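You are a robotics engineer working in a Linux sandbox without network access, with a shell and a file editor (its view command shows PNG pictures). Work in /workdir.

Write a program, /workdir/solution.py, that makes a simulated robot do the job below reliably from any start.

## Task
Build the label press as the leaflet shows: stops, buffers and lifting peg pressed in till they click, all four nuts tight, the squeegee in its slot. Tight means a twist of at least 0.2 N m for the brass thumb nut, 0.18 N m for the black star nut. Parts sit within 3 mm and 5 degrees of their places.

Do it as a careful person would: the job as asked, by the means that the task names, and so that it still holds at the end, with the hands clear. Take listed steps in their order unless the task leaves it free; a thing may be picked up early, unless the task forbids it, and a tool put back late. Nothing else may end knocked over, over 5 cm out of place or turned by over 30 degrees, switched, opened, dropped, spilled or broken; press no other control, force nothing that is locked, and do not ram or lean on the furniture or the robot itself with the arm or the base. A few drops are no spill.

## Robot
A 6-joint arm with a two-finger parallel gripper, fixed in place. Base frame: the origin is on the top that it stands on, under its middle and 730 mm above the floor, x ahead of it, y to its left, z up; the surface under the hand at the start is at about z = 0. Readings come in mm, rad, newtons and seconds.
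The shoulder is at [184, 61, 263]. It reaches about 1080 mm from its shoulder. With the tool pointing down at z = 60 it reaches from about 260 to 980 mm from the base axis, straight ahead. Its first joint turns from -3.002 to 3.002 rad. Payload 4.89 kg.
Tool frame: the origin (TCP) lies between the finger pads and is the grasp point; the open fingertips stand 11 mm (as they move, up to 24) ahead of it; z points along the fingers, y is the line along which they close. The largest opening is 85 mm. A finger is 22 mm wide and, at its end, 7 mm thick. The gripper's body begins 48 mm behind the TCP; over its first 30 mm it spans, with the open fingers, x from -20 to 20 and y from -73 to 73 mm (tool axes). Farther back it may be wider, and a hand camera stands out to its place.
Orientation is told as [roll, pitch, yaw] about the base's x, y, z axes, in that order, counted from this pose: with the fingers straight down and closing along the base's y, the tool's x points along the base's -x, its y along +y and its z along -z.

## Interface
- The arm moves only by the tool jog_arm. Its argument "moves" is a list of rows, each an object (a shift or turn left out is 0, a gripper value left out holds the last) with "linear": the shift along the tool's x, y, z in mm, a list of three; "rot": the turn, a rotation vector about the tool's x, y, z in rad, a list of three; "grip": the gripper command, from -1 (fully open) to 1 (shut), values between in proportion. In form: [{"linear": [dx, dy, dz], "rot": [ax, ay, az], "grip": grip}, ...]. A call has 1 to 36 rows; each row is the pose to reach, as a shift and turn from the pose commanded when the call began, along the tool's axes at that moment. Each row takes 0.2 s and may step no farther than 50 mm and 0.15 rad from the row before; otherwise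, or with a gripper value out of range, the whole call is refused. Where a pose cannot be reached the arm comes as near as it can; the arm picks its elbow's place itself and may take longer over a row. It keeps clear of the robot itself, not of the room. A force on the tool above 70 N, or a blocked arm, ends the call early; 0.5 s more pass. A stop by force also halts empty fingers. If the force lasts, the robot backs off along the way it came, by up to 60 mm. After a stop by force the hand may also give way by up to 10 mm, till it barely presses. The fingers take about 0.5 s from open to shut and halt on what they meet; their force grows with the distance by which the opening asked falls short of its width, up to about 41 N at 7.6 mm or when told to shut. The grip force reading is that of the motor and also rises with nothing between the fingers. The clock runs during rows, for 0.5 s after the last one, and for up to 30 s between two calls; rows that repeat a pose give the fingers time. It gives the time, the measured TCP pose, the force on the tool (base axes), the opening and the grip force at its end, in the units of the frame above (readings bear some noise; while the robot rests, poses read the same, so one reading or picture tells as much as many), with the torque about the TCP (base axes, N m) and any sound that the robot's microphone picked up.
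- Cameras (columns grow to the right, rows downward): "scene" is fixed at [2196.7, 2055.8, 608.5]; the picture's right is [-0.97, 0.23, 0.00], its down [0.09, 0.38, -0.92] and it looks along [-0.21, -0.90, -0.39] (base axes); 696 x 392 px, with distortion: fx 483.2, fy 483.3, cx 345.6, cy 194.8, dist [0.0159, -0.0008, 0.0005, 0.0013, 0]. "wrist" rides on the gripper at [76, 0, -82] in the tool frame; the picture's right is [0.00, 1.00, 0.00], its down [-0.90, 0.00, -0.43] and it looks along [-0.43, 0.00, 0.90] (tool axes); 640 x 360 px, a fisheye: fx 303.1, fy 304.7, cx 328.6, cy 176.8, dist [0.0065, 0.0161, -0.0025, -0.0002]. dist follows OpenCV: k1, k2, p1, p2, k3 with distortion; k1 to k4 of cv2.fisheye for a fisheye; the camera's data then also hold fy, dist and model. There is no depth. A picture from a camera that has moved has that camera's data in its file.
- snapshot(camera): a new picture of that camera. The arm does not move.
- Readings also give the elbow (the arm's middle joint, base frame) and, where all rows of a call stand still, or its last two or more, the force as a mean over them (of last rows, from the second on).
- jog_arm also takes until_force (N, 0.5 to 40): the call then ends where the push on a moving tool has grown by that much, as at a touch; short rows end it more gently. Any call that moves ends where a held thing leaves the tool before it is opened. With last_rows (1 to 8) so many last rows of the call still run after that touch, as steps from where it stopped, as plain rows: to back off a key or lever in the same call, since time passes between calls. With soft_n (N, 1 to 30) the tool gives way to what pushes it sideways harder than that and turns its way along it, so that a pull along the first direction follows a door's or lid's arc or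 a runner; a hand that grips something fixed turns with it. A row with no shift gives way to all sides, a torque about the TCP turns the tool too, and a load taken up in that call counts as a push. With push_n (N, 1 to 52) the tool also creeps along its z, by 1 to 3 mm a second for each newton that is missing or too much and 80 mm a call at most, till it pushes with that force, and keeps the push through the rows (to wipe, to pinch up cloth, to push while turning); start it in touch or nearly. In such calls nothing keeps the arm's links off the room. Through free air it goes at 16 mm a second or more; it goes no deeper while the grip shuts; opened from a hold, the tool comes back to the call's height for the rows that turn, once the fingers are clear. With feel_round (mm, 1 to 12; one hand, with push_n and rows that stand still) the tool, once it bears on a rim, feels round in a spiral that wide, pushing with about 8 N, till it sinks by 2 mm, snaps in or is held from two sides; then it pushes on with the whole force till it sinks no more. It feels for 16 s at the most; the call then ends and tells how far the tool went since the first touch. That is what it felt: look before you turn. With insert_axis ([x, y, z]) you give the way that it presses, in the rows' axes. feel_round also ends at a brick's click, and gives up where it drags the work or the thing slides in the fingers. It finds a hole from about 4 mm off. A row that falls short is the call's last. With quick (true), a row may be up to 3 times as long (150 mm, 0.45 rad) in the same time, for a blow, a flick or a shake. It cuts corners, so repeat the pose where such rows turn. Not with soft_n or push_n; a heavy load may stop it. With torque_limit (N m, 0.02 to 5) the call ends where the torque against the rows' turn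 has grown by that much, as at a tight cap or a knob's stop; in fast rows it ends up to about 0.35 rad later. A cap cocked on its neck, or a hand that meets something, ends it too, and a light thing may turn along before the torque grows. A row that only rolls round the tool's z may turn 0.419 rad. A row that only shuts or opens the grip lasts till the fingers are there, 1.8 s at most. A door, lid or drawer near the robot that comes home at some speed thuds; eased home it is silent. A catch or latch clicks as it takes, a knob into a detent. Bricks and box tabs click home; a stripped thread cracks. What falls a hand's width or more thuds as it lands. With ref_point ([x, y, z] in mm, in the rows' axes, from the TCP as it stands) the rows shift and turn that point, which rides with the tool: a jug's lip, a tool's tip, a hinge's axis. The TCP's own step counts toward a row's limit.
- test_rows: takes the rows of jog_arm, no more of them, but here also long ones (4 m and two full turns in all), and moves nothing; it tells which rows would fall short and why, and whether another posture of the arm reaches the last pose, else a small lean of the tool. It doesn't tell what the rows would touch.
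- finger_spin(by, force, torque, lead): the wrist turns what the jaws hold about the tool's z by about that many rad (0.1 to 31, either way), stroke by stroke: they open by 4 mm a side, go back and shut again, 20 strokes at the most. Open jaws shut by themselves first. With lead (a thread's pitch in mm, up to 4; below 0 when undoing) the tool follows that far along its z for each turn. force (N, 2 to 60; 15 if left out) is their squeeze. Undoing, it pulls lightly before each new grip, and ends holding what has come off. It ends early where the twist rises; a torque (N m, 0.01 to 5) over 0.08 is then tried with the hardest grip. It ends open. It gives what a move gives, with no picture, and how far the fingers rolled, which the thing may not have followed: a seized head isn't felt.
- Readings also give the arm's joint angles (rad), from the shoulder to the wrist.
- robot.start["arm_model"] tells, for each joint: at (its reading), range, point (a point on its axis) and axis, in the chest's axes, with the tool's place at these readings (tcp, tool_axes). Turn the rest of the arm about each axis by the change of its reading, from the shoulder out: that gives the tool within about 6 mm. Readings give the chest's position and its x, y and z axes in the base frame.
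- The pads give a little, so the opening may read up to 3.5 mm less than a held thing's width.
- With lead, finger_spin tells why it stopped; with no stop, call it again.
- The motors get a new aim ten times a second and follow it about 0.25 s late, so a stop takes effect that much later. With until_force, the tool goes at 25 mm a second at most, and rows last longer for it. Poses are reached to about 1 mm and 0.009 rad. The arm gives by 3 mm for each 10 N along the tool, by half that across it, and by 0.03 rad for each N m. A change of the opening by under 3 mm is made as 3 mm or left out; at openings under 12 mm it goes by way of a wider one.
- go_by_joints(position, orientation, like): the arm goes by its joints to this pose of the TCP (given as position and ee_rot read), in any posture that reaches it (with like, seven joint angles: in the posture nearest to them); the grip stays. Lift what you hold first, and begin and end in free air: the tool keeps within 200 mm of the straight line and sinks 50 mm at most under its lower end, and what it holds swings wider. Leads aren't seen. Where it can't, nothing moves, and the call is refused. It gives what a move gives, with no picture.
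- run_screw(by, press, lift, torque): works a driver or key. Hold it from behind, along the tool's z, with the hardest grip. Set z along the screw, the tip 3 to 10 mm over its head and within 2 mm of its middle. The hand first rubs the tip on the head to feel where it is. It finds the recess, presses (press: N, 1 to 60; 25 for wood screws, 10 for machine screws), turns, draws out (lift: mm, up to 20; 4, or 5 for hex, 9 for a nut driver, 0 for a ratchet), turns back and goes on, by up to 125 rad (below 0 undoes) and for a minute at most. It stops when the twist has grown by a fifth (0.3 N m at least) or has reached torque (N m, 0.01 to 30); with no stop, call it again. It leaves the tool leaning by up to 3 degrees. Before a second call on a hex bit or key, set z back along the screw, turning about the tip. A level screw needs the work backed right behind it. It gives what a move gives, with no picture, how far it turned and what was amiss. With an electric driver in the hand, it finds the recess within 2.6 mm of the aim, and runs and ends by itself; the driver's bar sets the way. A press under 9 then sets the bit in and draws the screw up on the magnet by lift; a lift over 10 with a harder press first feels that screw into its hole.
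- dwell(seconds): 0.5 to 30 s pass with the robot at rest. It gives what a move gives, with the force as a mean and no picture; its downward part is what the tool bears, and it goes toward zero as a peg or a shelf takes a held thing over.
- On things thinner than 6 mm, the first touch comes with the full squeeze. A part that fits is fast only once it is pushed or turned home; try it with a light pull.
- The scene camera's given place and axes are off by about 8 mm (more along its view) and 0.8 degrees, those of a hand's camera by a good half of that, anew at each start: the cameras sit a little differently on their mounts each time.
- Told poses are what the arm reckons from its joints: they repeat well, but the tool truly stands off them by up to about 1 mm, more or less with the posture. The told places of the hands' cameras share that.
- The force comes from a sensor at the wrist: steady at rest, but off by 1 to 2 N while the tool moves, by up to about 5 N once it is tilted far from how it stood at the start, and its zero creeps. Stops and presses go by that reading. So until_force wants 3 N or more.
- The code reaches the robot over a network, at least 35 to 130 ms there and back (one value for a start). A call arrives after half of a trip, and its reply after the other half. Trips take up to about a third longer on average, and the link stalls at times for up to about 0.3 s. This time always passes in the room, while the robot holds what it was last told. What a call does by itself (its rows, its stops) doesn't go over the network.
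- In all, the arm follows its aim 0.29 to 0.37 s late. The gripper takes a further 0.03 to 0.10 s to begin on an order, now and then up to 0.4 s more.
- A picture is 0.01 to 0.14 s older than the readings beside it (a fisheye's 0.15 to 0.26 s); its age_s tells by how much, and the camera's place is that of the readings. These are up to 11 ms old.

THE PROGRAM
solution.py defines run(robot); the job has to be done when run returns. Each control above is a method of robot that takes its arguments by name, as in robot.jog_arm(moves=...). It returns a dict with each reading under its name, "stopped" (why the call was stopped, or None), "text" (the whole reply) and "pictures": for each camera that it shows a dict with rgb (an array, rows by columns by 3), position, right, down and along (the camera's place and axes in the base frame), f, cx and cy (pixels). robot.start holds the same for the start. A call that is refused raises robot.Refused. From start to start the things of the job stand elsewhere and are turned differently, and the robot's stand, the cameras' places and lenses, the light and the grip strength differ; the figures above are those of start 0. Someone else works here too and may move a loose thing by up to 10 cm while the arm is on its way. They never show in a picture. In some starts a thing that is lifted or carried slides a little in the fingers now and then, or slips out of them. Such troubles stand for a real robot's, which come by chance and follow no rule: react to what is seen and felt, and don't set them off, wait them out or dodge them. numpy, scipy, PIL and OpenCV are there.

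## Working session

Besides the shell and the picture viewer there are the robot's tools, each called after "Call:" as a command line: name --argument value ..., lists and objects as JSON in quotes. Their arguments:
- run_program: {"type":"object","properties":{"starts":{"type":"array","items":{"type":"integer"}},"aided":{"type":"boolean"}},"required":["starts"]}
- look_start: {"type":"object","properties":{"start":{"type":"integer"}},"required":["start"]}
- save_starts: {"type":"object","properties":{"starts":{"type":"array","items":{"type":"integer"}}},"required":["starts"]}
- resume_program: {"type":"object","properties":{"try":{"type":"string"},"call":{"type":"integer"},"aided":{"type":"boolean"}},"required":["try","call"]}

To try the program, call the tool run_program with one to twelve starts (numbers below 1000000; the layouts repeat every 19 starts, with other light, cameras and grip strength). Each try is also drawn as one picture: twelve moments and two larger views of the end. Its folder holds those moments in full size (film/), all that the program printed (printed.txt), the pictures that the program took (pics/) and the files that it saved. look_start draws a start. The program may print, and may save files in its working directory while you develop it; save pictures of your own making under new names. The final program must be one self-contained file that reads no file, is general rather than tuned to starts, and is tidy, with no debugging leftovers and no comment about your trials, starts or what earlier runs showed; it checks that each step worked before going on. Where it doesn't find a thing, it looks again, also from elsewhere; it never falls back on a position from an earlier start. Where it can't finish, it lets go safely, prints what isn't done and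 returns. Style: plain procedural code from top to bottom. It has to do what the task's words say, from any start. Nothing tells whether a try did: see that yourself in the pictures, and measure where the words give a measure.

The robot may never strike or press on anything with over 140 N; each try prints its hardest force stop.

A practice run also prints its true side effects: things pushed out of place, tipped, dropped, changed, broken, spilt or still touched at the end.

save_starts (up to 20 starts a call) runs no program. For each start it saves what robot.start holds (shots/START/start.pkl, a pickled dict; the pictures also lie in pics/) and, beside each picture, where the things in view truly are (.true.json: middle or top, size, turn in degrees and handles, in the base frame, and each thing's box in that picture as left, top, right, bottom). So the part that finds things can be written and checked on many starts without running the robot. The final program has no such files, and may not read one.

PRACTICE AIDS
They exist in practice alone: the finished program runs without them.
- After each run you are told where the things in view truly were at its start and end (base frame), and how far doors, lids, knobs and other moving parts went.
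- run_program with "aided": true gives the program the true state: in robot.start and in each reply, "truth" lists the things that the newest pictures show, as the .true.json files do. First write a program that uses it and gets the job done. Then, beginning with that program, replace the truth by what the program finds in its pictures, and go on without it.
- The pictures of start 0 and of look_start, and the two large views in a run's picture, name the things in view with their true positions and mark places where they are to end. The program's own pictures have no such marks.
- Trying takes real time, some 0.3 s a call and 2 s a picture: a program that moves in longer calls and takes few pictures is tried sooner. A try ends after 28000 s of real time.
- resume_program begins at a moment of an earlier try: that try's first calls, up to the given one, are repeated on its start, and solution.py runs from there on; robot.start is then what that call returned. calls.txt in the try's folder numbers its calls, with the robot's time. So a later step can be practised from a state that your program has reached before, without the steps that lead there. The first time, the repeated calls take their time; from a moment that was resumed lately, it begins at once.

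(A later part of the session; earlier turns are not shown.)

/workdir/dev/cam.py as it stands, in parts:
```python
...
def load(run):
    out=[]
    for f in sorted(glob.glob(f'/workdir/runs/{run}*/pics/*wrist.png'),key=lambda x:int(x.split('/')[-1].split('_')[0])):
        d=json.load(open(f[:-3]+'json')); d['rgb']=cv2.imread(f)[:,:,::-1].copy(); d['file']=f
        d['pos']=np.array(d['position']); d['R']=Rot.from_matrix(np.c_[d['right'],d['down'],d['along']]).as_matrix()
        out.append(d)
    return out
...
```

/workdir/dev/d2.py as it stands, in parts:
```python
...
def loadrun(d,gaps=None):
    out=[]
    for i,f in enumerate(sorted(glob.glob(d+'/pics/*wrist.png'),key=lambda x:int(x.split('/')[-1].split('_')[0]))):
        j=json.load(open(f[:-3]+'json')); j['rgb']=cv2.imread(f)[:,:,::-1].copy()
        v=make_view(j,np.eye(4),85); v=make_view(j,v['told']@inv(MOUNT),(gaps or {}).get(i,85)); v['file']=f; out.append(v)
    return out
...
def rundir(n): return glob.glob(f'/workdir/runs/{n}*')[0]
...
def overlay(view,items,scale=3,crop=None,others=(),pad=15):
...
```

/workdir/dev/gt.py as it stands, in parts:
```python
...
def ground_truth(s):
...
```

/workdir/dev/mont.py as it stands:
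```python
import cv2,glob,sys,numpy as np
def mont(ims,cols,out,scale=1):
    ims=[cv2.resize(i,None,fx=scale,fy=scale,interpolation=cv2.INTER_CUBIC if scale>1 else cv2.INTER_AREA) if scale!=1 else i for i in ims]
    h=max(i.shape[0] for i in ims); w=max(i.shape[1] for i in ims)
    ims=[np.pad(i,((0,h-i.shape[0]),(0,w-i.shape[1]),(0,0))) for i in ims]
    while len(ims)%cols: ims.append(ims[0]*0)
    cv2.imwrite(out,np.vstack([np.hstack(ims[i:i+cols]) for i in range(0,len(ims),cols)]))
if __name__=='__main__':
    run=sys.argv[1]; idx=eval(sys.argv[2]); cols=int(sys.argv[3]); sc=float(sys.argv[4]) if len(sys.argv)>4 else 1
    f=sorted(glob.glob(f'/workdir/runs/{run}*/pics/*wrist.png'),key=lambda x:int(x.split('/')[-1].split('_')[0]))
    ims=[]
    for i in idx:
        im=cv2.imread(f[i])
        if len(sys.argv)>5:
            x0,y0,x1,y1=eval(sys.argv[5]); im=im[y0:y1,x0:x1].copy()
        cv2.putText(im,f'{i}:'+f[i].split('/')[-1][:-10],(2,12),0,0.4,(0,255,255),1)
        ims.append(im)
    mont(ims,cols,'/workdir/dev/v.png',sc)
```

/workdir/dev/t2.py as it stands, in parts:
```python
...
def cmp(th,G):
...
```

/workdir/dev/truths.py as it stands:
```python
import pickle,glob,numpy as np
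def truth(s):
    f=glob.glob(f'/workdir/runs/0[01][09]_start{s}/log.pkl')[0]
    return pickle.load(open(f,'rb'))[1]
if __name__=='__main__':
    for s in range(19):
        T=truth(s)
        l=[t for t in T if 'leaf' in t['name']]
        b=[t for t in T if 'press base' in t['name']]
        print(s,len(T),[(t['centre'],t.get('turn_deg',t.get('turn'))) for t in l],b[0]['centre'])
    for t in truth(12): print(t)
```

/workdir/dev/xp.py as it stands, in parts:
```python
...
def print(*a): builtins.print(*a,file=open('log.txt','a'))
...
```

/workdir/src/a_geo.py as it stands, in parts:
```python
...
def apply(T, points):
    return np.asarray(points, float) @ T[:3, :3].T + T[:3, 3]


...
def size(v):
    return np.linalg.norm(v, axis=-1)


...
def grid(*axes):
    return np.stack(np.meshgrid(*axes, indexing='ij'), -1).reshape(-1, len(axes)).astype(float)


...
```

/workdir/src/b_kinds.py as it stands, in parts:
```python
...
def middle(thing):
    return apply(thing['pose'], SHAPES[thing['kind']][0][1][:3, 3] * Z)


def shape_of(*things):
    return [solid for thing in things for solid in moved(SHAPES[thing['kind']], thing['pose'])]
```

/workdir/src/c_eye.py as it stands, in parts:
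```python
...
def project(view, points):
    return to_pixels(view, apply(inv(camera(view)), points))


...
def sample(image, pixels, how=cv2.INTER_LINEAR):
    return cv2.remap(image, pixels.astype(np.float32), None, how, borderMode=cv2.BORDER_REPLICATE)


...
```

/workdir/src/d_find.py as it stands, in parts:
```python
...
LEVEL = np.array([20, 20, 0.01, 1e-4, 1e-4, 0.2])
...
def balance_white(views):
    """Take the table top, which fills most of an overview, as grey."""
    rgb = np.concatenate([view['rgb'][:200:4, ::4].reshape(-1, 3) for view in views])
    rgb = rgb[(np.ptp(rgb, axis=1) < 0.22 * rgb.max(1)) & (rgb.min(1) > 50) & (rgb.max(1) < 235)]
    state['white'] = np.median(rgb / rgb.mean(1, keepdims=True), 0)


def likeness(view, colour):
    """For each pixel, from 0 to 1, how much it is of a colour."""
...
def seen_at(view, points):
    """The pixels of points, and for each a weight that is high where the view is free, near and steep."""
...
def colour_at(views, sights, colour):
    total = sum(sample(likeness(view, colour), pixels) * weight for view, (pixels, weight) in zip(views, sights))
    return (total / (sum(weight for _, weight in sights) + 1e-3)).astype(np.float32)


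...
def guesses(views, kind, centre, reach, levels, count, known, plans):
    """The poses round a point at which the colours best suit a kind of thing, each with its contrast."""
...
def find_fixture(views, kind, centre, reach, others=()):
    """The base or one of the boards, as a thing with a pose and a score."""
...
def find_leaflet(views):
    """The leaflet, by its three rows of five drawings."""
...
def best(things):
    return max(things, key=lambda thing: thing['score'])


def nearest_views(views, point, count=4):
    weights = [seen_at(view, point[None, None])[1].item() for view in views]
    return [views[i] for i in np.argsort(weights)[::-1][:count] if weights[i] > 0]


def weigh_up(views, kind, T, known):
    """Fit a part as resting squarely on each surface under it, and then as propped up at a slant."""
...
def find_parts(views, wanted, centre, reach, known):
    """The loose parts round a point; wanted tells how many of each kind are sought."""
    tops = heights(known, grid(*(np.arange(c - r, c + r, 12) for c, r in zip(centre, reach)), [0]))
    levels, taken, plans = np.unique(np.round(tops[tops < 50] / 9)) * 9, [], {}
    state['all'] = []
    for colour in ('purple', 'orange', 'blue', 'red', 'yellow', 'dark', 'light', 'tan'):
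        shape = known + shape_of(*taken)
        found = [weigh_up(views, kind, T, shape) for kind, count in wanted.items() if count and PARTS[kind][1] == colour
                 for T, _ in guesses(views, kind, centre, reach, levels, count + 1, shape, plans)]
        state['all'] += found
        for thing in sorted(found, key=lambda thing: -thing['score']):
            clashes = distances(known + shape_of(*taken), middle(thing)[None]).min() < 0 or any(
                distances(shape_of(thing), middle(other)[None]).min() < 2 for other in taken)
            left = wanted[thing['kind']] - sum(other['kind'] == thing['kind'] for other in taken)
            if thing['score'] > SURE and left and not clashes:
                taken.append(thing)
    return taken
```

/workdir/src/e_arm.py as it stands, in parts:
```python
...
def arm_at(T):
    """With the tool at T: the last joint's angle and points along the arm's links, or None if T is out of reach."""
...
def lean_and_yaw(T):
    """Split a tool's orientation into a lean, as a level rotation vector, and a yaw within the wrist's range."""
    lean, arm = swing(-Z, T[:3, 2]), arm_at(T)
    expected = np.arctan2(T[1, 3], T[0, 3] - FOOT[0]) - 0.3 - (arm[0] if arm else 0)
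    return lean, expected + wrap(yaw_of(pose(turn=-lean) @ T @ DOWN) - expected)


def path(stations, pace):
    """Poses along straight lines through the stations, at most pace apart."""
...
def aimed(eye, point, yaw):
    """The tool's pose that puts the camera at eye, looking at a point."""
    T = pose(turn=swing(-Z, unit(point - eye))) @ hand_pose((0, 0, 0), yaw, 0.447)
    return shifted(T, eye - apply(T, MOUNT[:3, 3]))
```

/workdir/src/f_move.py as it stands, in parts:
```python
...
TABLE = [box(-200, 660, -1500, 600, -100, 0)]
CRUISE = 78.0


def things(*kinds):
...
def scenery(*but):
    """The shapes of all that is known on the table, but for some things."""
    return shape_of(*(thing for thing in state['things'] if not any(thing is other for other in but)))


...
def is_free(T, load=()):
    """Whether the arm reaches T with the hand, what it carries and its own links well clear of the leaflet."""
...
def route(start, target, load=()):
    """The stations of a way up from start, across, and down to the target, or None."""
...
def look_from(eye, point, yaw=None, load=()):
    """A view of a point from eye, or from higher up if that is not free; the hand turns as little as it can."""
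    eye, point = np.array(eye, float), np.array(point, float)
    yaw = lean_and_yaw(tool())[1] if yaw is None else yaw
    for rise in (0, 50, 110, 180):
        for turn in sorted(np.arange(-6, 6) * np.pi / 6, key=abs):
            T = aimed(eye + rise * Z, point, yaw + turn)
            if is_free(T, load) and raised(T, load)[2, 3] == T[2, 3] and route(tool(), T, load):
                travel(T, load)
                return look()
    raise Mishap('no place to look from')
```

```bash
cd /workdir/dev; cat > n1.py <<'E'
import sys; sys.path.insert(0,'/workdir/src')
from d2 import *
from f_move import *
import pickle
V=loadrun(rundir('018_start23'))[1:]
balance_white(V[:4])
base=find_fixture(V[:4],'base',(430,-400),(330,600)); state['things']=[base,find_leaflet(V[:4])]
base['pose'],q=fit(V[4:11],SHAPES['base'],base['pose'],LEVEL,reaches=(14,10,7,5,3,2,1.5),calibrate=True)
fb=find_fixture(V[:4],'fittings board',(430,-400),(330,600),scenery()); state['things'].append(fb)
sb=find_fixture(V[:4],'screen board',(430,-400),(330,600),scenery())
print(len(V),[(t['kind'],t['pose'][:3,3]) for t in state['things']+[sb]])
S=V[-1]['tool']; print(S[:3,3],lean_and_yaw(S))
c=sb['pose'][:3,3]
for yaw in np.arange(-6,6)*np.pi/6:
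    T=aimed(c+(110,-110,330),c+(66,-66,0),yaw); print(round(yaw,1),T[:3,3],arm_at(T) is not None,is_free(T),route(S,T) is not None)
E
python3 n1.py
```

```text
15 [('base', array([ 442.21, -439.74,   -0.  ])), ('leaflet', array([ 235.68, -412.47,   -0.  ])), ('fittings board', array([ 441.81, -139.64,   -0.  ])), ('screen board', array([ 510.74, -803.54,   -0.  ]))]
[ 402.54 -211.6   150.24] (array([ 0.13,  0.31, -0.  ]), np.float64(0.025767084199485257))
-3.1 [ 573.63 -899.75  228.76] False False False
-2.6 [ 577.91 -916.23  226.  ] False False False
-2.1 [ 589.89 -928.21  222.8 ] False False False
-1.6 [ 606.37 -932.49  220.03] False False False
-1.0 [ 622.93 -927.92  218.43] False False False
-0.5 [ 635.12 -915.73  218.43] False False False
0.0 [ 639.69 -899.17  220.03] False False False
0.5 [ 635.41 -882.69  222.8 ] False False False
1.0 [ 623.43 -870.71  226.  ] False False False
1.6 [ 606.95 -866.42  228.76] False False False
2.1 [ 590.39 -870.99  230.36] False False False
2.6 [ 578.2  -883.19  230.36] False False False
```

```bash
cd /workdir; python3 - <<'E'
p='src/f_move.py'; s=open(p).read()
s=s.replace('''"""A view of a point from eye, or from higher up if that is not free; the hand turns as little as it can."""''','''"""A view of a point from eye, or from nearer the middle of the table if need be, with the least turn of the hand."""''')
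s=s.replace("""    for rise in (0, 50, 110, 180):
""","""    for inward in (0, 0.12, 0.25, 0.4, 0.6, 0.8):
""").replace("aimed(eye + rise * Z, point, yaw + turn)","aimed(eye + inward * (OUTLOOK - eye), point, yaw + turn)")
s=s.replace("CRUISE = 78.0\n","CRUISE = 78.0\nOUTLOOK = np.array([450.0, -420, 480])\n")
open(p,'w').write(s)
E
cd dev; cat > n2.py <<'E'
import sys; sys.path.insert(0,'/workdir/src')
from gt import *
from t2 import cmp
from f_move import *
import pickle,time
def setup(n):
    V=loadrun(glob.glob(f'/workdir/runs/01[89]_start{n}')[0])[1:]; balance_white(V[:4]); f=f'fx_{n}.pkl'
    try: state['mount_error'],state['things']=pickle.load(open(f,'rb')); return V
    except FileNotFoundError: pass
    state['mount_error']=np.eye(4); O=V[:4]
    base=find_fixture(O,'base',(430,-400),(330,600)); state['things']=[base]
    base['pose'],q=fit(V[4:11],SHAPES['base'],base['pose'],LEVEL,reaches=(14,10,7,5,3,2,1.5),calibrate=True)
    state['things'].append(find_leaflet(O))
    state['things'].append(find_fixture(O,'fittings board',(430,-400),(330,600),scenery()))
    sc=find_parts(O,{'screen':1},(430,-420),(330,650),scenery())
    state['things'].append(find_fixture(O,'screen board',(430,-400),(330,600),scenery()+shape_of(*sc)))
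    pickle.dump((state['mount_error'],state['things']),open(f,'wb')); return V
if __name__=='__main__':
  for n in eval(sys.argv[1]):
    G=ground_truth(n%19); V=setup(n); fx=state['things']; t1=time.time()
    out=[f"{f['kind'][:3]} {f['score']:.2f} %.0f %.0f"%cmp(f,G) for f in fx[2:]]
    ims=[]; allf=[]
    for f,views,kinds,R in((fx[2],V[11:15],('stop','buffer','shim','block','keeper','thumb nut','star nut','lifting peg'),(210,200)),(fx[3],V[15:19]+V[:2],('hinge bar','screen','strip','squeegee'),(300,320))):
        found=find_parts(views,{k:PARTS[k][0] for k in kinds},f['pose'][:2,3],R,scenery()); allf+=found
        for th in found:
            d,a=cmp(th,G)
            if 2.5<d<30 or (a>7 and d<30) or th['score']<.4 or (d>30 and th['kind'] not in ROUND): out.append(f"{th['kind']} c{th['contrast']:.2f} s{th['share']:.2f} d{d:.1f} a{a:.0f}")
        for k in kinds:
            if sum(t['kind']==k for t in found)<PARTS[k][0]: out.append(f'MISS {k}')
        rest=[t for t in state['all'] if all(size(middle(t)-middle(u))>20 for u in found)]
        if rest and best(rest)['score']>.25: t=best(rest); out.append(f"next {t['kind']} {t['score']:.2f}")
        v=V[2] if f is fx[2] else V[0]; ims.append(overlay(v,[(SHAPES[t['kind']],t['pose']) for t in found+[f]],3 if f is fx[2] else 2,True))
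    mont(ims,2,f'det_{n}.png'); pickle.dump(fx+allf,open(f'world_{n}.pkl','wb'))
    print(n,' | '.join(out),round(time.time()-t1),flush=True)
E
cat > par.sh <<'E'
export OMP_NUM_THREADS=1 OPENBLAS_NUM_THREADS=1; cd /workdir/dev; python3 $1 "${2:-range(19,29)}" > a.txt 2>&1 & python3 $1 "${3:-range(29,38)}" > b.txt 2>&1; wait; cat a.txt b.txt
E
rm -f fx_*; bash par.sh n2.py
```

```text
19 fit 0.45 99 99 | scr 0.30 2 1 | stop c0.81 s0.54 d3.8 a7 | lifting peg c0.81 s0.63 d4.6 a19 | block c0.46 s0.39 d88.9 a89 | MISS star nut | MISS squeegee 21
20 fit 0.57 99 99 | scr 0.26 2 0 | MISS block | strip c0.80 s0.85 d3.3 a11 | squeegee c0.50 s0.48 d286.1 a82 | next squeegee 0.27 19
21 fit 0.56 2 0 | scr 0.51 2 0 | stop c0.88 s0.68 d0.4 a7 | MISS block | MISS lifting peg | screen c0.50 s0.63 d1.2 a180 | squeegee c0.65 s0.68 d200.9 a78 | next squeegee 0.37 18
22 fit 0.54 99 99 | scr 0.37 1 0 | MISS block | next thumb nut 0.44 | strip c0.80 s0.76 d2.8 a6 | squeegee c0.62 s0.60 d231.2 a78 18
23 fit 0.53 1 0 | scr 0.27 3 0 | MISS keeper | strip c0.70 s0.52 d35.6 a4 | squeegee c0.33 s0.44 d250.9 a87 | MISS hinge bar 20
24 fit 0.42 99 99 | scr 0.23 17 0 | MISS block | MISS star nut | next thumb nut 0.37 | strip c0.79 s0.76 d2.2 a16 | MISS hinge bar | MISS squeegee | next strip 0.41 17
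25 fit 0.44 1 0 | scr 0.29 1 0 | MISS block | MISS star nut | strip c0.89 s0.91 d0.9 a9 | squeegee c0.71 s0.65 d229.0 a82 | next squeegee 0.40 22
26 fit 0.55 99 99 | scr 0.33 1 0 | MISS block | MISS thumb nut | MISS squeegee 20
27 fit 0.52 1 0 | scr 0.39 1 1 | block c0.48 s0.52 d89.5 a90 | next thumb nut 0.56 | MISS hinge bar 16
28 fit 0.52 3 0 | scr 0.32 2 0 | block c0.52 s0.68 d121.8 a4 | MISS star nut | next thumb nut 0.50 | MISS hinge bar | next squeegee 0.27 20
29 fit 0.58 99 99 | scr 0.41 2 0 | block c0.54 s0.70 d89.7 a77 | next thumb nut 0.55 | squeegee c0.48 s0.73 d258.3 a113 17
30 fit 0.55 1 0 | scr 0.37 1 0 | block c0.54 s0.73 d85.0 a89 | next thumb nut 0.52 19
31 fit 0.50 2 0 | scr 0.13 99 99 | lifting peg c0.65 s0.70 d2.6 a7 | block c0.53 s0.70 d95.3 a17 | MISS star nut | strip c0.90 s0.91 d21.0 a9 | squeegee c0.33 s0.67 d215.9 a79 | MISS hinge bar | next squeegee 0.27 18
32 fit 0.50 2 1 | scr 0.42 4 1 | stop c0.92 s0.68 d3.0 a1 | buffer c0.78 s0.71 d2.0 a7 | MISS keeper | screen c0.48 s0.96 d5.4 a1 | strip c0.74 s0.87 d5.4 a1 | hinge bar c0.42 s0.77 d4.1 a1 | squeegee c0.27 s0.48 d194.3 a84 20
33 fit 0.37 99 99 | scr 0.22 33 0 | block c0.49 s0.52 d108.4 a13 | strip c0.86 s0.82 d15.6 a10 | hinge bar c0.42 s0.51 d1.6 a0 | squeegee c0.38 s0.76 d180.7 a65 20
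34 fit 0.39 3 0 | scr 0.31 3 0 | block c0.53 s0.52 d100.0 a48 | strip c0.81 s0.83 d2.6 a10 20
35 fit 0.48 99 99 | scr 0.26 4 0 | block c0.53 s0.60 d76.9 a75 | hinge bar c0.48 s0.65 d1.4 a1 | squeegee c0.35 s0.58 d226.1 a89 18
36 fit 0.49 2 0 | scr 0.47 2 0 | block c0.49 s0.60 d90.0 a90 | MISS star nut | next thumb nut 0.34 | strip c0.88 s0.78 d3.1 a4 22
37 fit 0.56 2 0 | scr 0.30 2 0 | block c0.53 s0.70 d94.9 a89 | MISS squeegee 19
```

```bash
cd /workdir; python3 - <<'E'
p='src/d_find.py'; s=open(p).read()
s=s.replace("""        found = [weigh_up(views, kind, T, shape) for kind, count in wanted.items() if count and PARTS[kind][1] == colour
                 for T, _ in guesses(views, kind, centre, reach, levels, count + 1, shape, plans)]
""","""        kinds = [kind for kind in wanted if wanted[kind] and PARTS[kind][1] == colour]
        count = sum(wanted[kind] for kind in kinds) + 2
        found = [weigh_up(views, kind, T, shape) for kind in kinds
                 for T, _ in guesses(views, kind, centre, reach, levels, count, shape, plans)]
""")
open(p,'w').write(s)
E
cd dev; cat > n3.py <<'E'
from n2 import *
ims=[]
for n in (19,20,21,25,37,34):
    V=setup(n); G=ground_truth(n%19); T=[T for k,T,q in G if k=='squeegee'][0]; c=T[:3,3]; views=V[15:19]+V[:2]
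    xs=np.arange(-120,120,1.)+c[0]; ys=np.arange(-150,100,1.)+c[1]
    S=[seen_at(v,grid(xs,ys,[66]).reshape(len(xs),-1,3)) for v in views]
    rgb=sum(sample(v['rgb'],p)*w[...,None] for v,(p,w) in zip(views,S))/sum(w for p,w in S)[...,None]
    ims+=[rgb[:,:,::-1].astype(np.uint8),cv2.cvtColor((colour_at(views,S,'tan')*255).astype(np.uint8),8)]
    t=weigh_up(views,'squeegee',T,scenery()); print(n,round(t['share'],2),round(t['contrast'],2))
    for v in nearest_views(views,c):
        p=project(v,apply(T,[(0,0,57),(20,0,57),(-20,0,57)])); likeness(v,'tan'); print('   ',[sample(a,p[None])[0].mean().round(2) for a in v['hsv']],end='')
    print()
mont(ims,6,'v.png')
E
python3 n3.py
```

```text
19 0.65 0.4
    [np.float32(25.3), np.float32(0.5), np.float32(1.1)]    [np.float32(28.03), np.float32(0.51), np.float32(1.48)]    [np.float32(27.24), np.float32(0.5), np.float32(1.24)]    [np.float32(26.83), np.float32(0.54), np.float32(1.22)]
20 0.53 0.42
    [np.float32(25.63), np.float32(0.49), np.float32(1.15)]    [np.float32(25.8), np.float32(0.43), np.float32(1.27)]    [np.float32(25.03), np.float32(0.32), np.float32(1.39)]    [np.float32(27.72), np.float32(0.5), np.float32(1.39)]
21 0.44 0.3
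    [np.float32(26.48), np.float32(0.51), np.float32(1.29)]    [np.float32(25.94), np.float32(0.44), np.float32(1.45)]    [np.float32(25.53), np.float32(0.44), np.float32(1.2)]    [np.float32(27.12), np.float32(0.51), np.float32(1.14)]
25 0.49 0.38
    [np.float32(26.5), np.float32(0.52), np.float32(1.11)]    [np.float32(27.46), np.float32(0.49), np.float32(1.15)]    [np.float32(28.48), np.float32(0.52), np.float32(1.29)]    [np.float32(28.45), np.float32(0.52), np.float32(1.39)]
37 0.52 0.4
    [np.float32(26.2), np.float32(0.52), np.float32(1.02)]    [np.float32(27.64), np.float32(0.51), np.float32(1.28)]    [np.float32(26.28), np.float32(0.43), np.float32(1.26)]    [np.float32(28.29), np.float32(0.5), np.float32(1.29)]
34 0.76 0.47
    [np.float32(25.77), np.float32(0.5), np.float32(1.1)]    [np.float32(26.66), np.float32(0.49), np.float32(1.29)]    [np.float32(27.49), np.float32(0.51), np.float32(1.39)]    [np.float32(26.76), np.float32(0.44), np.float32(1.54)]
```

View /workdir/dev/v.png

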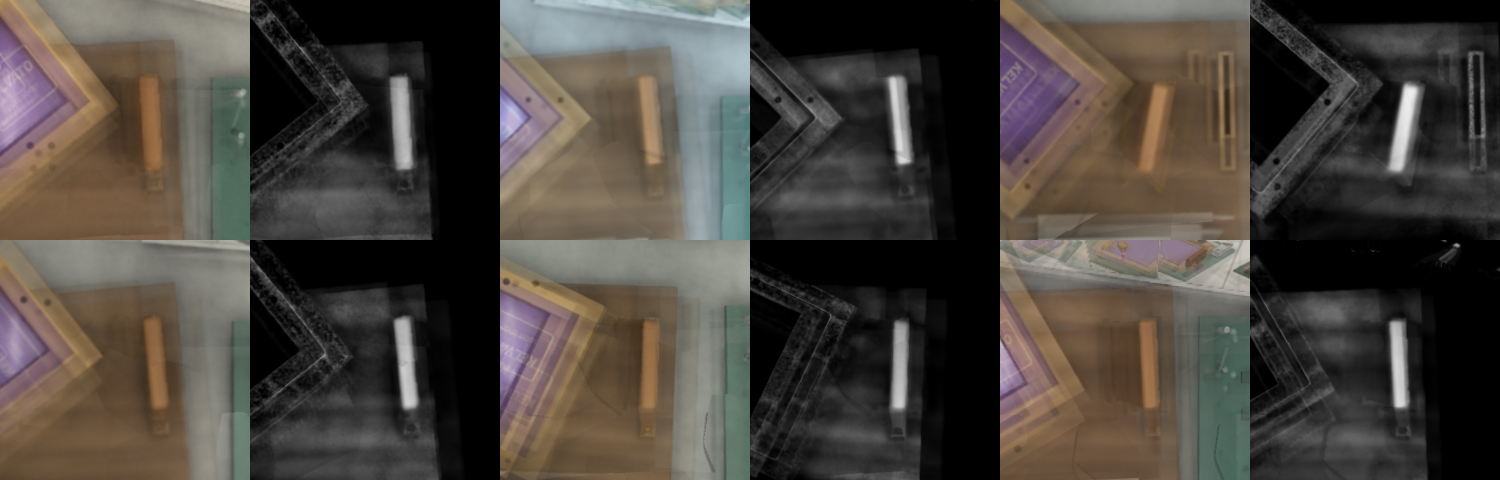

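```bash
cd /workdir; ls; wc -l src/*.py; cat src/a_geo.py src/b_kinds.py
```

```text
dev
pics
runs
shots
solution.py
src
start0
  171 src/a_geo.py
   88 src/b_kinds.py
  167 src/c_eye.py
  215 src/d_find.py
   96 src/e_arm.py
   82 src/f_move.py
  819 total
"""Build the label press with one arm, guided by the wrist camera and the force sensor.

Lengths are in mm, angles in rad, poses are 4 x 4 matrices in the robot's base frame. Things are found by their
colour and outline, measured by fitting their edges, and gripped in a way that leaves the hand and the arm clear
both where a part is taken and where it goes.
"""
import functools

import cv2
import numpy as np
from scipy.spatial.transform import Rotation

X, Y, Z = np.eye(3)
state = {'mount_error': np.eye(4), 'white': np.ones(3)}


# ---------------------------------------------------------------- poses

def pose(position=(0, 0, 0), turn=(0, 0, 0)):
    """A pose from a position and a rotation vector."""
    T = np.eye(4)
    T[:3, :3] = cv2.Rodrigues(np.array(turn, float))[0]
    T[:3, 3] = position
    return T


def flat(x, y, z, yaw=0.0):
    return pose((x, y, z), (0, 0, yaw))


def shifted(T, shift):
    return pose(shift) @ T


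def inv(T):
    U = np.eye(4)
    U[:3, :3] = T[:3, :3].T
    U[:3, 3] = -T[:3, :3].T @ T[:3, 3]
    return U


def apply(T, points):
    return np.asarray(points, float) @ T[:3, :3].T + T[:3, 3]


def turn_of(T):
    return Rotation.from_matrix(T[:3, :3]).as_rotvec()


def yaw_of(T):
    return float(np.arctan2(T[1, 0], T[0, 0]))


def wrap(angle):
    return (angle + np.pi) % (2 * np.pi) - np.pi


def size(v):
    return np.linalg.norm(v, axis=-1)


def unit(v):
    return v / (size(v)[..., None] + 1e-12)


def swing(a, b):
    """The shortest turn that takes the direction a to the direction b."""
    axis = np.cross(a, b)
    return unit(axis) * np.arctan2(size(axis), a @ b)


def grid(*axes):
    return np.stack(np.meshgrid(*axes, indexing='ij'), -1).reshape(-1, len(axes)).astype(float)


# ---------------------------------------------------------------- shapes: lists of (sort, pose, half sizes)

def box(x0, x1, y0, y1, z0, z1):
    return 'box', pose(((x0 + x1) / 2, (y0 + y1) / 2, (z0 + z1) / 2)), np.abs([x1 - x0, y1 - y0, z1 - z0]) / 2


def rod(x, y, z0, z1, radius, sort='rod'):
    return sort, pose((x, y, (z0 + z1) / 2)), np.array([radius, radius, (z1 - z0) / 2])


def hole(x, y, z0, z1, radius):
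    return rod(x, y, z0, z1, radius, 'hole')


def moved(shape, T):
    return [(sort, T @ place, half) for sort, place, half in shape]


def solids(shape):
    return [solid for solid in shape if solid[0] != 'hole']


def unpack(shape):
    sorts, places, halves = zip(*shape)
    places = np.array(places)
    return np.array(sorts) != 'box', places[:, None, :3, 3], places[:, :3, :3], np.array(halves)[:, None]


def distances(shape, points):
    """For each solid and point, their distance; it is below zero inside the solid."""
    if not solids(shape):
        return np.full((1, len(points)), 1e3)
    is_round, middles, axes, halves = unpack(solids(shape))
    p = np.abs((points - middles) @ axes)
    p[is_round, :, 0] = np.hypot(p[is_round, :, 0], p[is_round, :, 1])
    p[is_round, :, 1] = 0
    p -= halves
    return size(np.maximum(p, 0)) + np.minimum(p.max(-1), 0)


def near(shape, point, reach):
    """The solids of a shape that may come within reach of a point."""
    return [solid for solid in solids(shape) if size(solid[1][:3, 3] - point) - size(solid[2]) < reach]


def blocked(shape, points, eye, grow=0.0):
    """For each solid and point, whether the solid lies between the point and the eye."""
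    is_round, middles, axes, halves = unpack(shape)
    start, step = (points - middles) @ axes, (eye - points) @ axes + 1e-9
    a, b = (-halves - grow - start) / step, (halves + grow - start) / step
    enter, leave = np.minimum(a, b).max(-1), np.maximum(a, b).min(-1)
    p, q = start[is_round, :, :2], step[is_round, :, :2]
    qq, pq = (q * q).sum(-1), (p * q).sum(-1)
    root = np.sqrt(np.maximum(pq * pq - qq * ((p * p).sum(-1) - (halves[is_round, :, 0] + grow) ** 2), 0))
    enter[is_round] = np.maximum(enter[is_round], (-pq - root) / qq)
    leave[is_round] = np.minimum(leave[is_round], (-pq + root) / qq)
    return (enter < leave) & (leave > 0) & (enter < 1)


def hull(solid):
    """The corners of a box, or points round the two rims of a rod."""
    sort, place, half = solid
    if sort == 'box':
        return apply(place, grid((-1, 1), (-1, 1), (-1, 1)) * half)
    angle, end = grid(np.arange(16) * np.pi / 8, (-1, 1)).T
    return apply(place, np.c_[np.cos(angle), np.sin(angle), end] * half)


def corners(shape):
    return np.concatenate([hull(solid) for solid in solids(shape)])


def skin(shape, pitch):
    """Points on the faces of a shape's boxes."""
    points = []
    for _, place, half in shape:
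        cloud = grid(*(np.linspace(-1, 1, int(np.ceil(2 * h / pitch)) + 1) for h in half))
        points.append(apply(place, cloud[np.abs(cloud).max(1) == 1] * half))
    return np.concatenate(points)


def fingertip(gap):
    """How far the fingertips stand ahead of the TCP at an opening."""
    return float(np.interp(gap, [0, 17, 30, 43, 64, 85], [24.0, 24.1, 23.5, 21.9, 18.0, 11.0]))


def finger_shape(gap):
    """The two fingers in the tool's frame: first their ends, then the links behind them."""
    tip, h = fingertip(gap), gap / 2
    links = ((11, h, h + 7.5, 40, 0), (9, h + 4, h + 14, 60, 18), (14, h + 2, h + 27, 65, 34),
             (19, h - 8, h + 32, 70, 44))
    return [box(-half, half, side * inner, side * outer, tip - back, tip - front)
            for half, inner, outer, back, front in links for side in (-1, 1)]


HAND_BODY = [box(-21, 21, -73, 73, -80, -46), box(-39, 39, -45, 45, -145, -76), box(39, 96, -25, 25, -125, -68)]
from a_geo import *
# ---------------------------------------------------------------- the things of the job

DECK = 14.0
PEG_HOLES = [(-28, -25), (-28, 25), (30, -53), (104, -60), (104, 60)]
RACK_HOLES = [(120, 44 * k - 110) for k in range(6)]
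SIDES = (-1, 1)
LEAFLET_LEAN = pose(turn=(0, -0.465, 0))


def plate(thickness):
    return [box(-33, 33, -13, 13, 0, thickness)] + [hole(22 * k, 0, 0, thickness, 4.6) for k in SIDES]


def nut(radius, bore):
    return [rod(0, 0, 6, 16, radius), rod(0, 0, 0, 6, 7), hole(0, 0, 0, 16, bore)]


def trough(x0, x1, y0, y1, z0, z1, wall, end):
    return [box(x0, x1, y0, y0 + wall, z0, z1), box(x0, x1, y1 - wall, y1, z0, z1),
            box(x0, x0 + end, y0 + wall, y1 - wall, z0, z1), box(x1 - end, x1, y0 + wall, y1 - wall, z0, z1)]


SHAPES = {
    'base': [box(-135, 135, -125, 125, 2, DECK), box(-20, 75, -45, 45, DECK, 24)]
    + trough(14, 116, 98, 116, DECK, 28, 5.2, 4) + [hole(x, y, 4, DECK, 4.05) for x, y in PEG_HOLES]
    + [solid for k in SIDES for solid in (box(-68, -54, 55 * k, 75 * k, DECK, 18.5),
                                          rod(-117, 101 * k, DECK, 51.2, 3.8), rod(-73, 101 * k, DECK, 45, 3.5))],
    'fittings board': [box(-150, 150, -135, 135, 0, 9), box(105, 135, -130, 130, 9, 21),
                       box(-51, -43, -115, 115, 9, 17), box(-7, 1, -115, 115, 9, 17)]
    + [hole(x, y, 9, 21, 4.6) for x, y in RACK_HOLES],
    'screen board': [box(-170, 170, -135, 135, 0, 9)] + trough(-131, -29, 96, 114, 9, 23, 5.2, 4)
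    + [box(134, 166, 56 * k, 64 * k, 9, 17) for k in SIDES],
    'leaflet': moved([box(-3, 0, -210, 210, 0, 304)], LEAFLET_LEAN),
    'stop': [rod(0, 0, 0, 11, 7), rod(0, 0, -8.7, 0, 3.6)],
    'buffer': [rod(0, 0, 0, 12.7, 9), rod(0, 0, -8.7, 0, 3.7)],
    'lifting peg': [rod(0, 0, 12.5, 23.7, 11), rod(0, 0, 0, 12.5, 7.6), rod(0, 0, -9.5, 0, 3.8)],
    'shim': plate(5),
    'keeper': plate(8),
    'block': [box(4.5 * k, 33 * k, -13, 13, 0, 14.8) for k in SIDES] + [box(-4.5, 4.5, -13, 13, 0, 6)]
    + [hole(22 * k, 0, 0, 14.8, 4.6) for k in SIDES],
    'hinge bar': [box(-9.7, 9.7, -85, 85, 0, 19.7), box(9.7, 45, -85, 85, 0, 8)] + [rod(31, 45 * k, 8, 43.3, 3) for k in SIDES]
    + moved([rod(0, 10.3, -110.5, -85, 3.6), rod(0, 10.3, 85, 110.5, 3.6)], pose(turn=(np.pi / 2, 0, 0))),
    'thumb nut': nut(12.7, 4.1),
    'star nut': nut(12.6, 3.1),
    'screen': [box(-73, 73, -63, 63, 0, 1)] + trough(-95, 95, -85, 85, 0, 18, 22, 22)
    + [hole(-84, 45 * k, 0, 18, 3.6) for k in SIDES] + [hole(84, 0, 0, 18, 4.1)],
    'strip': [box(-10, 10, -75, 75, 0, 8)] + [hole(0, 45 * k, 0, 8, 3.55) for k in SIDES],
    'squeegee': [box(-44.4, 44.4, -7.7, 7.7, 18.5, 57.4), box(-45, 45, -2.6, 2.6, 0, 18.5)],
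}

# How many there are of each part, and its colour.
PARTS = {'stop': (3, 'red'), 'buffer': (2, 'dark'), 'shim': (2, 'blue'), 'block': (2, 'light'),
         'hinge bar': (1, 'light'), 'keeper': (2, 'light'), 'thumb nut': (2, 'yellow'), 'screen': (1, 'purple'),
         'strip': (1, 'orange'), 'star nut': (2, 'dark'), 'lifting peg': (1, 'yellow'), 'squeegee': (1, 'tan')}
PEGS = ('stop', 'buffer', 'lifting peg')
NUTS = ('thumb nut', 'star nut')
ROUND = PEGS + NUTS

# The things that show their colour only in part: the colour, where it shows, and what covers it.
MARKS = {'base': ('green', SHAPES['base'][:1], SHAPES['base'][1:6]),
         'fittings board': ('brown', SHAPES['fittings board'][:1], []),
         'screen board': ('brown', SHAPES['screen board'][:1], []),
         'screen': ('purple', SHAPES['screen'][:1], [])}

# The turns that take a part from upright to the other ways in which it can come to rest.
ON_END, ON_SIDE, UPSIDE_DOWN = (0, np.pi / 2, 0), (np.pi / 2, 0, 0), (np.pi, 0, 0)
TUMBLES = {**{kind: (ON_END, UPSIDE_DOWN) for kind in ROUND}, 'block': (ON_SIDE, UPSIDE_DOWN), 'shim': (ON_SIDE,),
           'keeper': (ON_SIDE,), 'strip': (ON_END,), 'squeegee': (ON_SIDE,)}


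def bottom(kind, T):
    """The height of what a part rests on; a peg that stands upright rests on its shoulder."""
    return T[2, 3] if kind in PEGS and T[2, 2] > 0.9 else corners(moved(SHAPES[kind], T))[:, 2].min()


def rests(kind):
    """The poses in which a thing can rest on the level z = 0, the upright one first."""
    tumbled = [pose(turn=turn) for turn in TUMBLES.get(kind, ())]
    return [np.eye(4)] + [shifted(T, -bottom(kind, T) * Z) for T in tumbled]


def middle(thing):
    return apply(thing['pose'], SHAPES[thing['kind']][0][1][:3, 3] * Z)


def shape_of(*things):
    return [solid for thing in things for solid in moved(SHAPES[thing['kind']], thing['pose'])]
```

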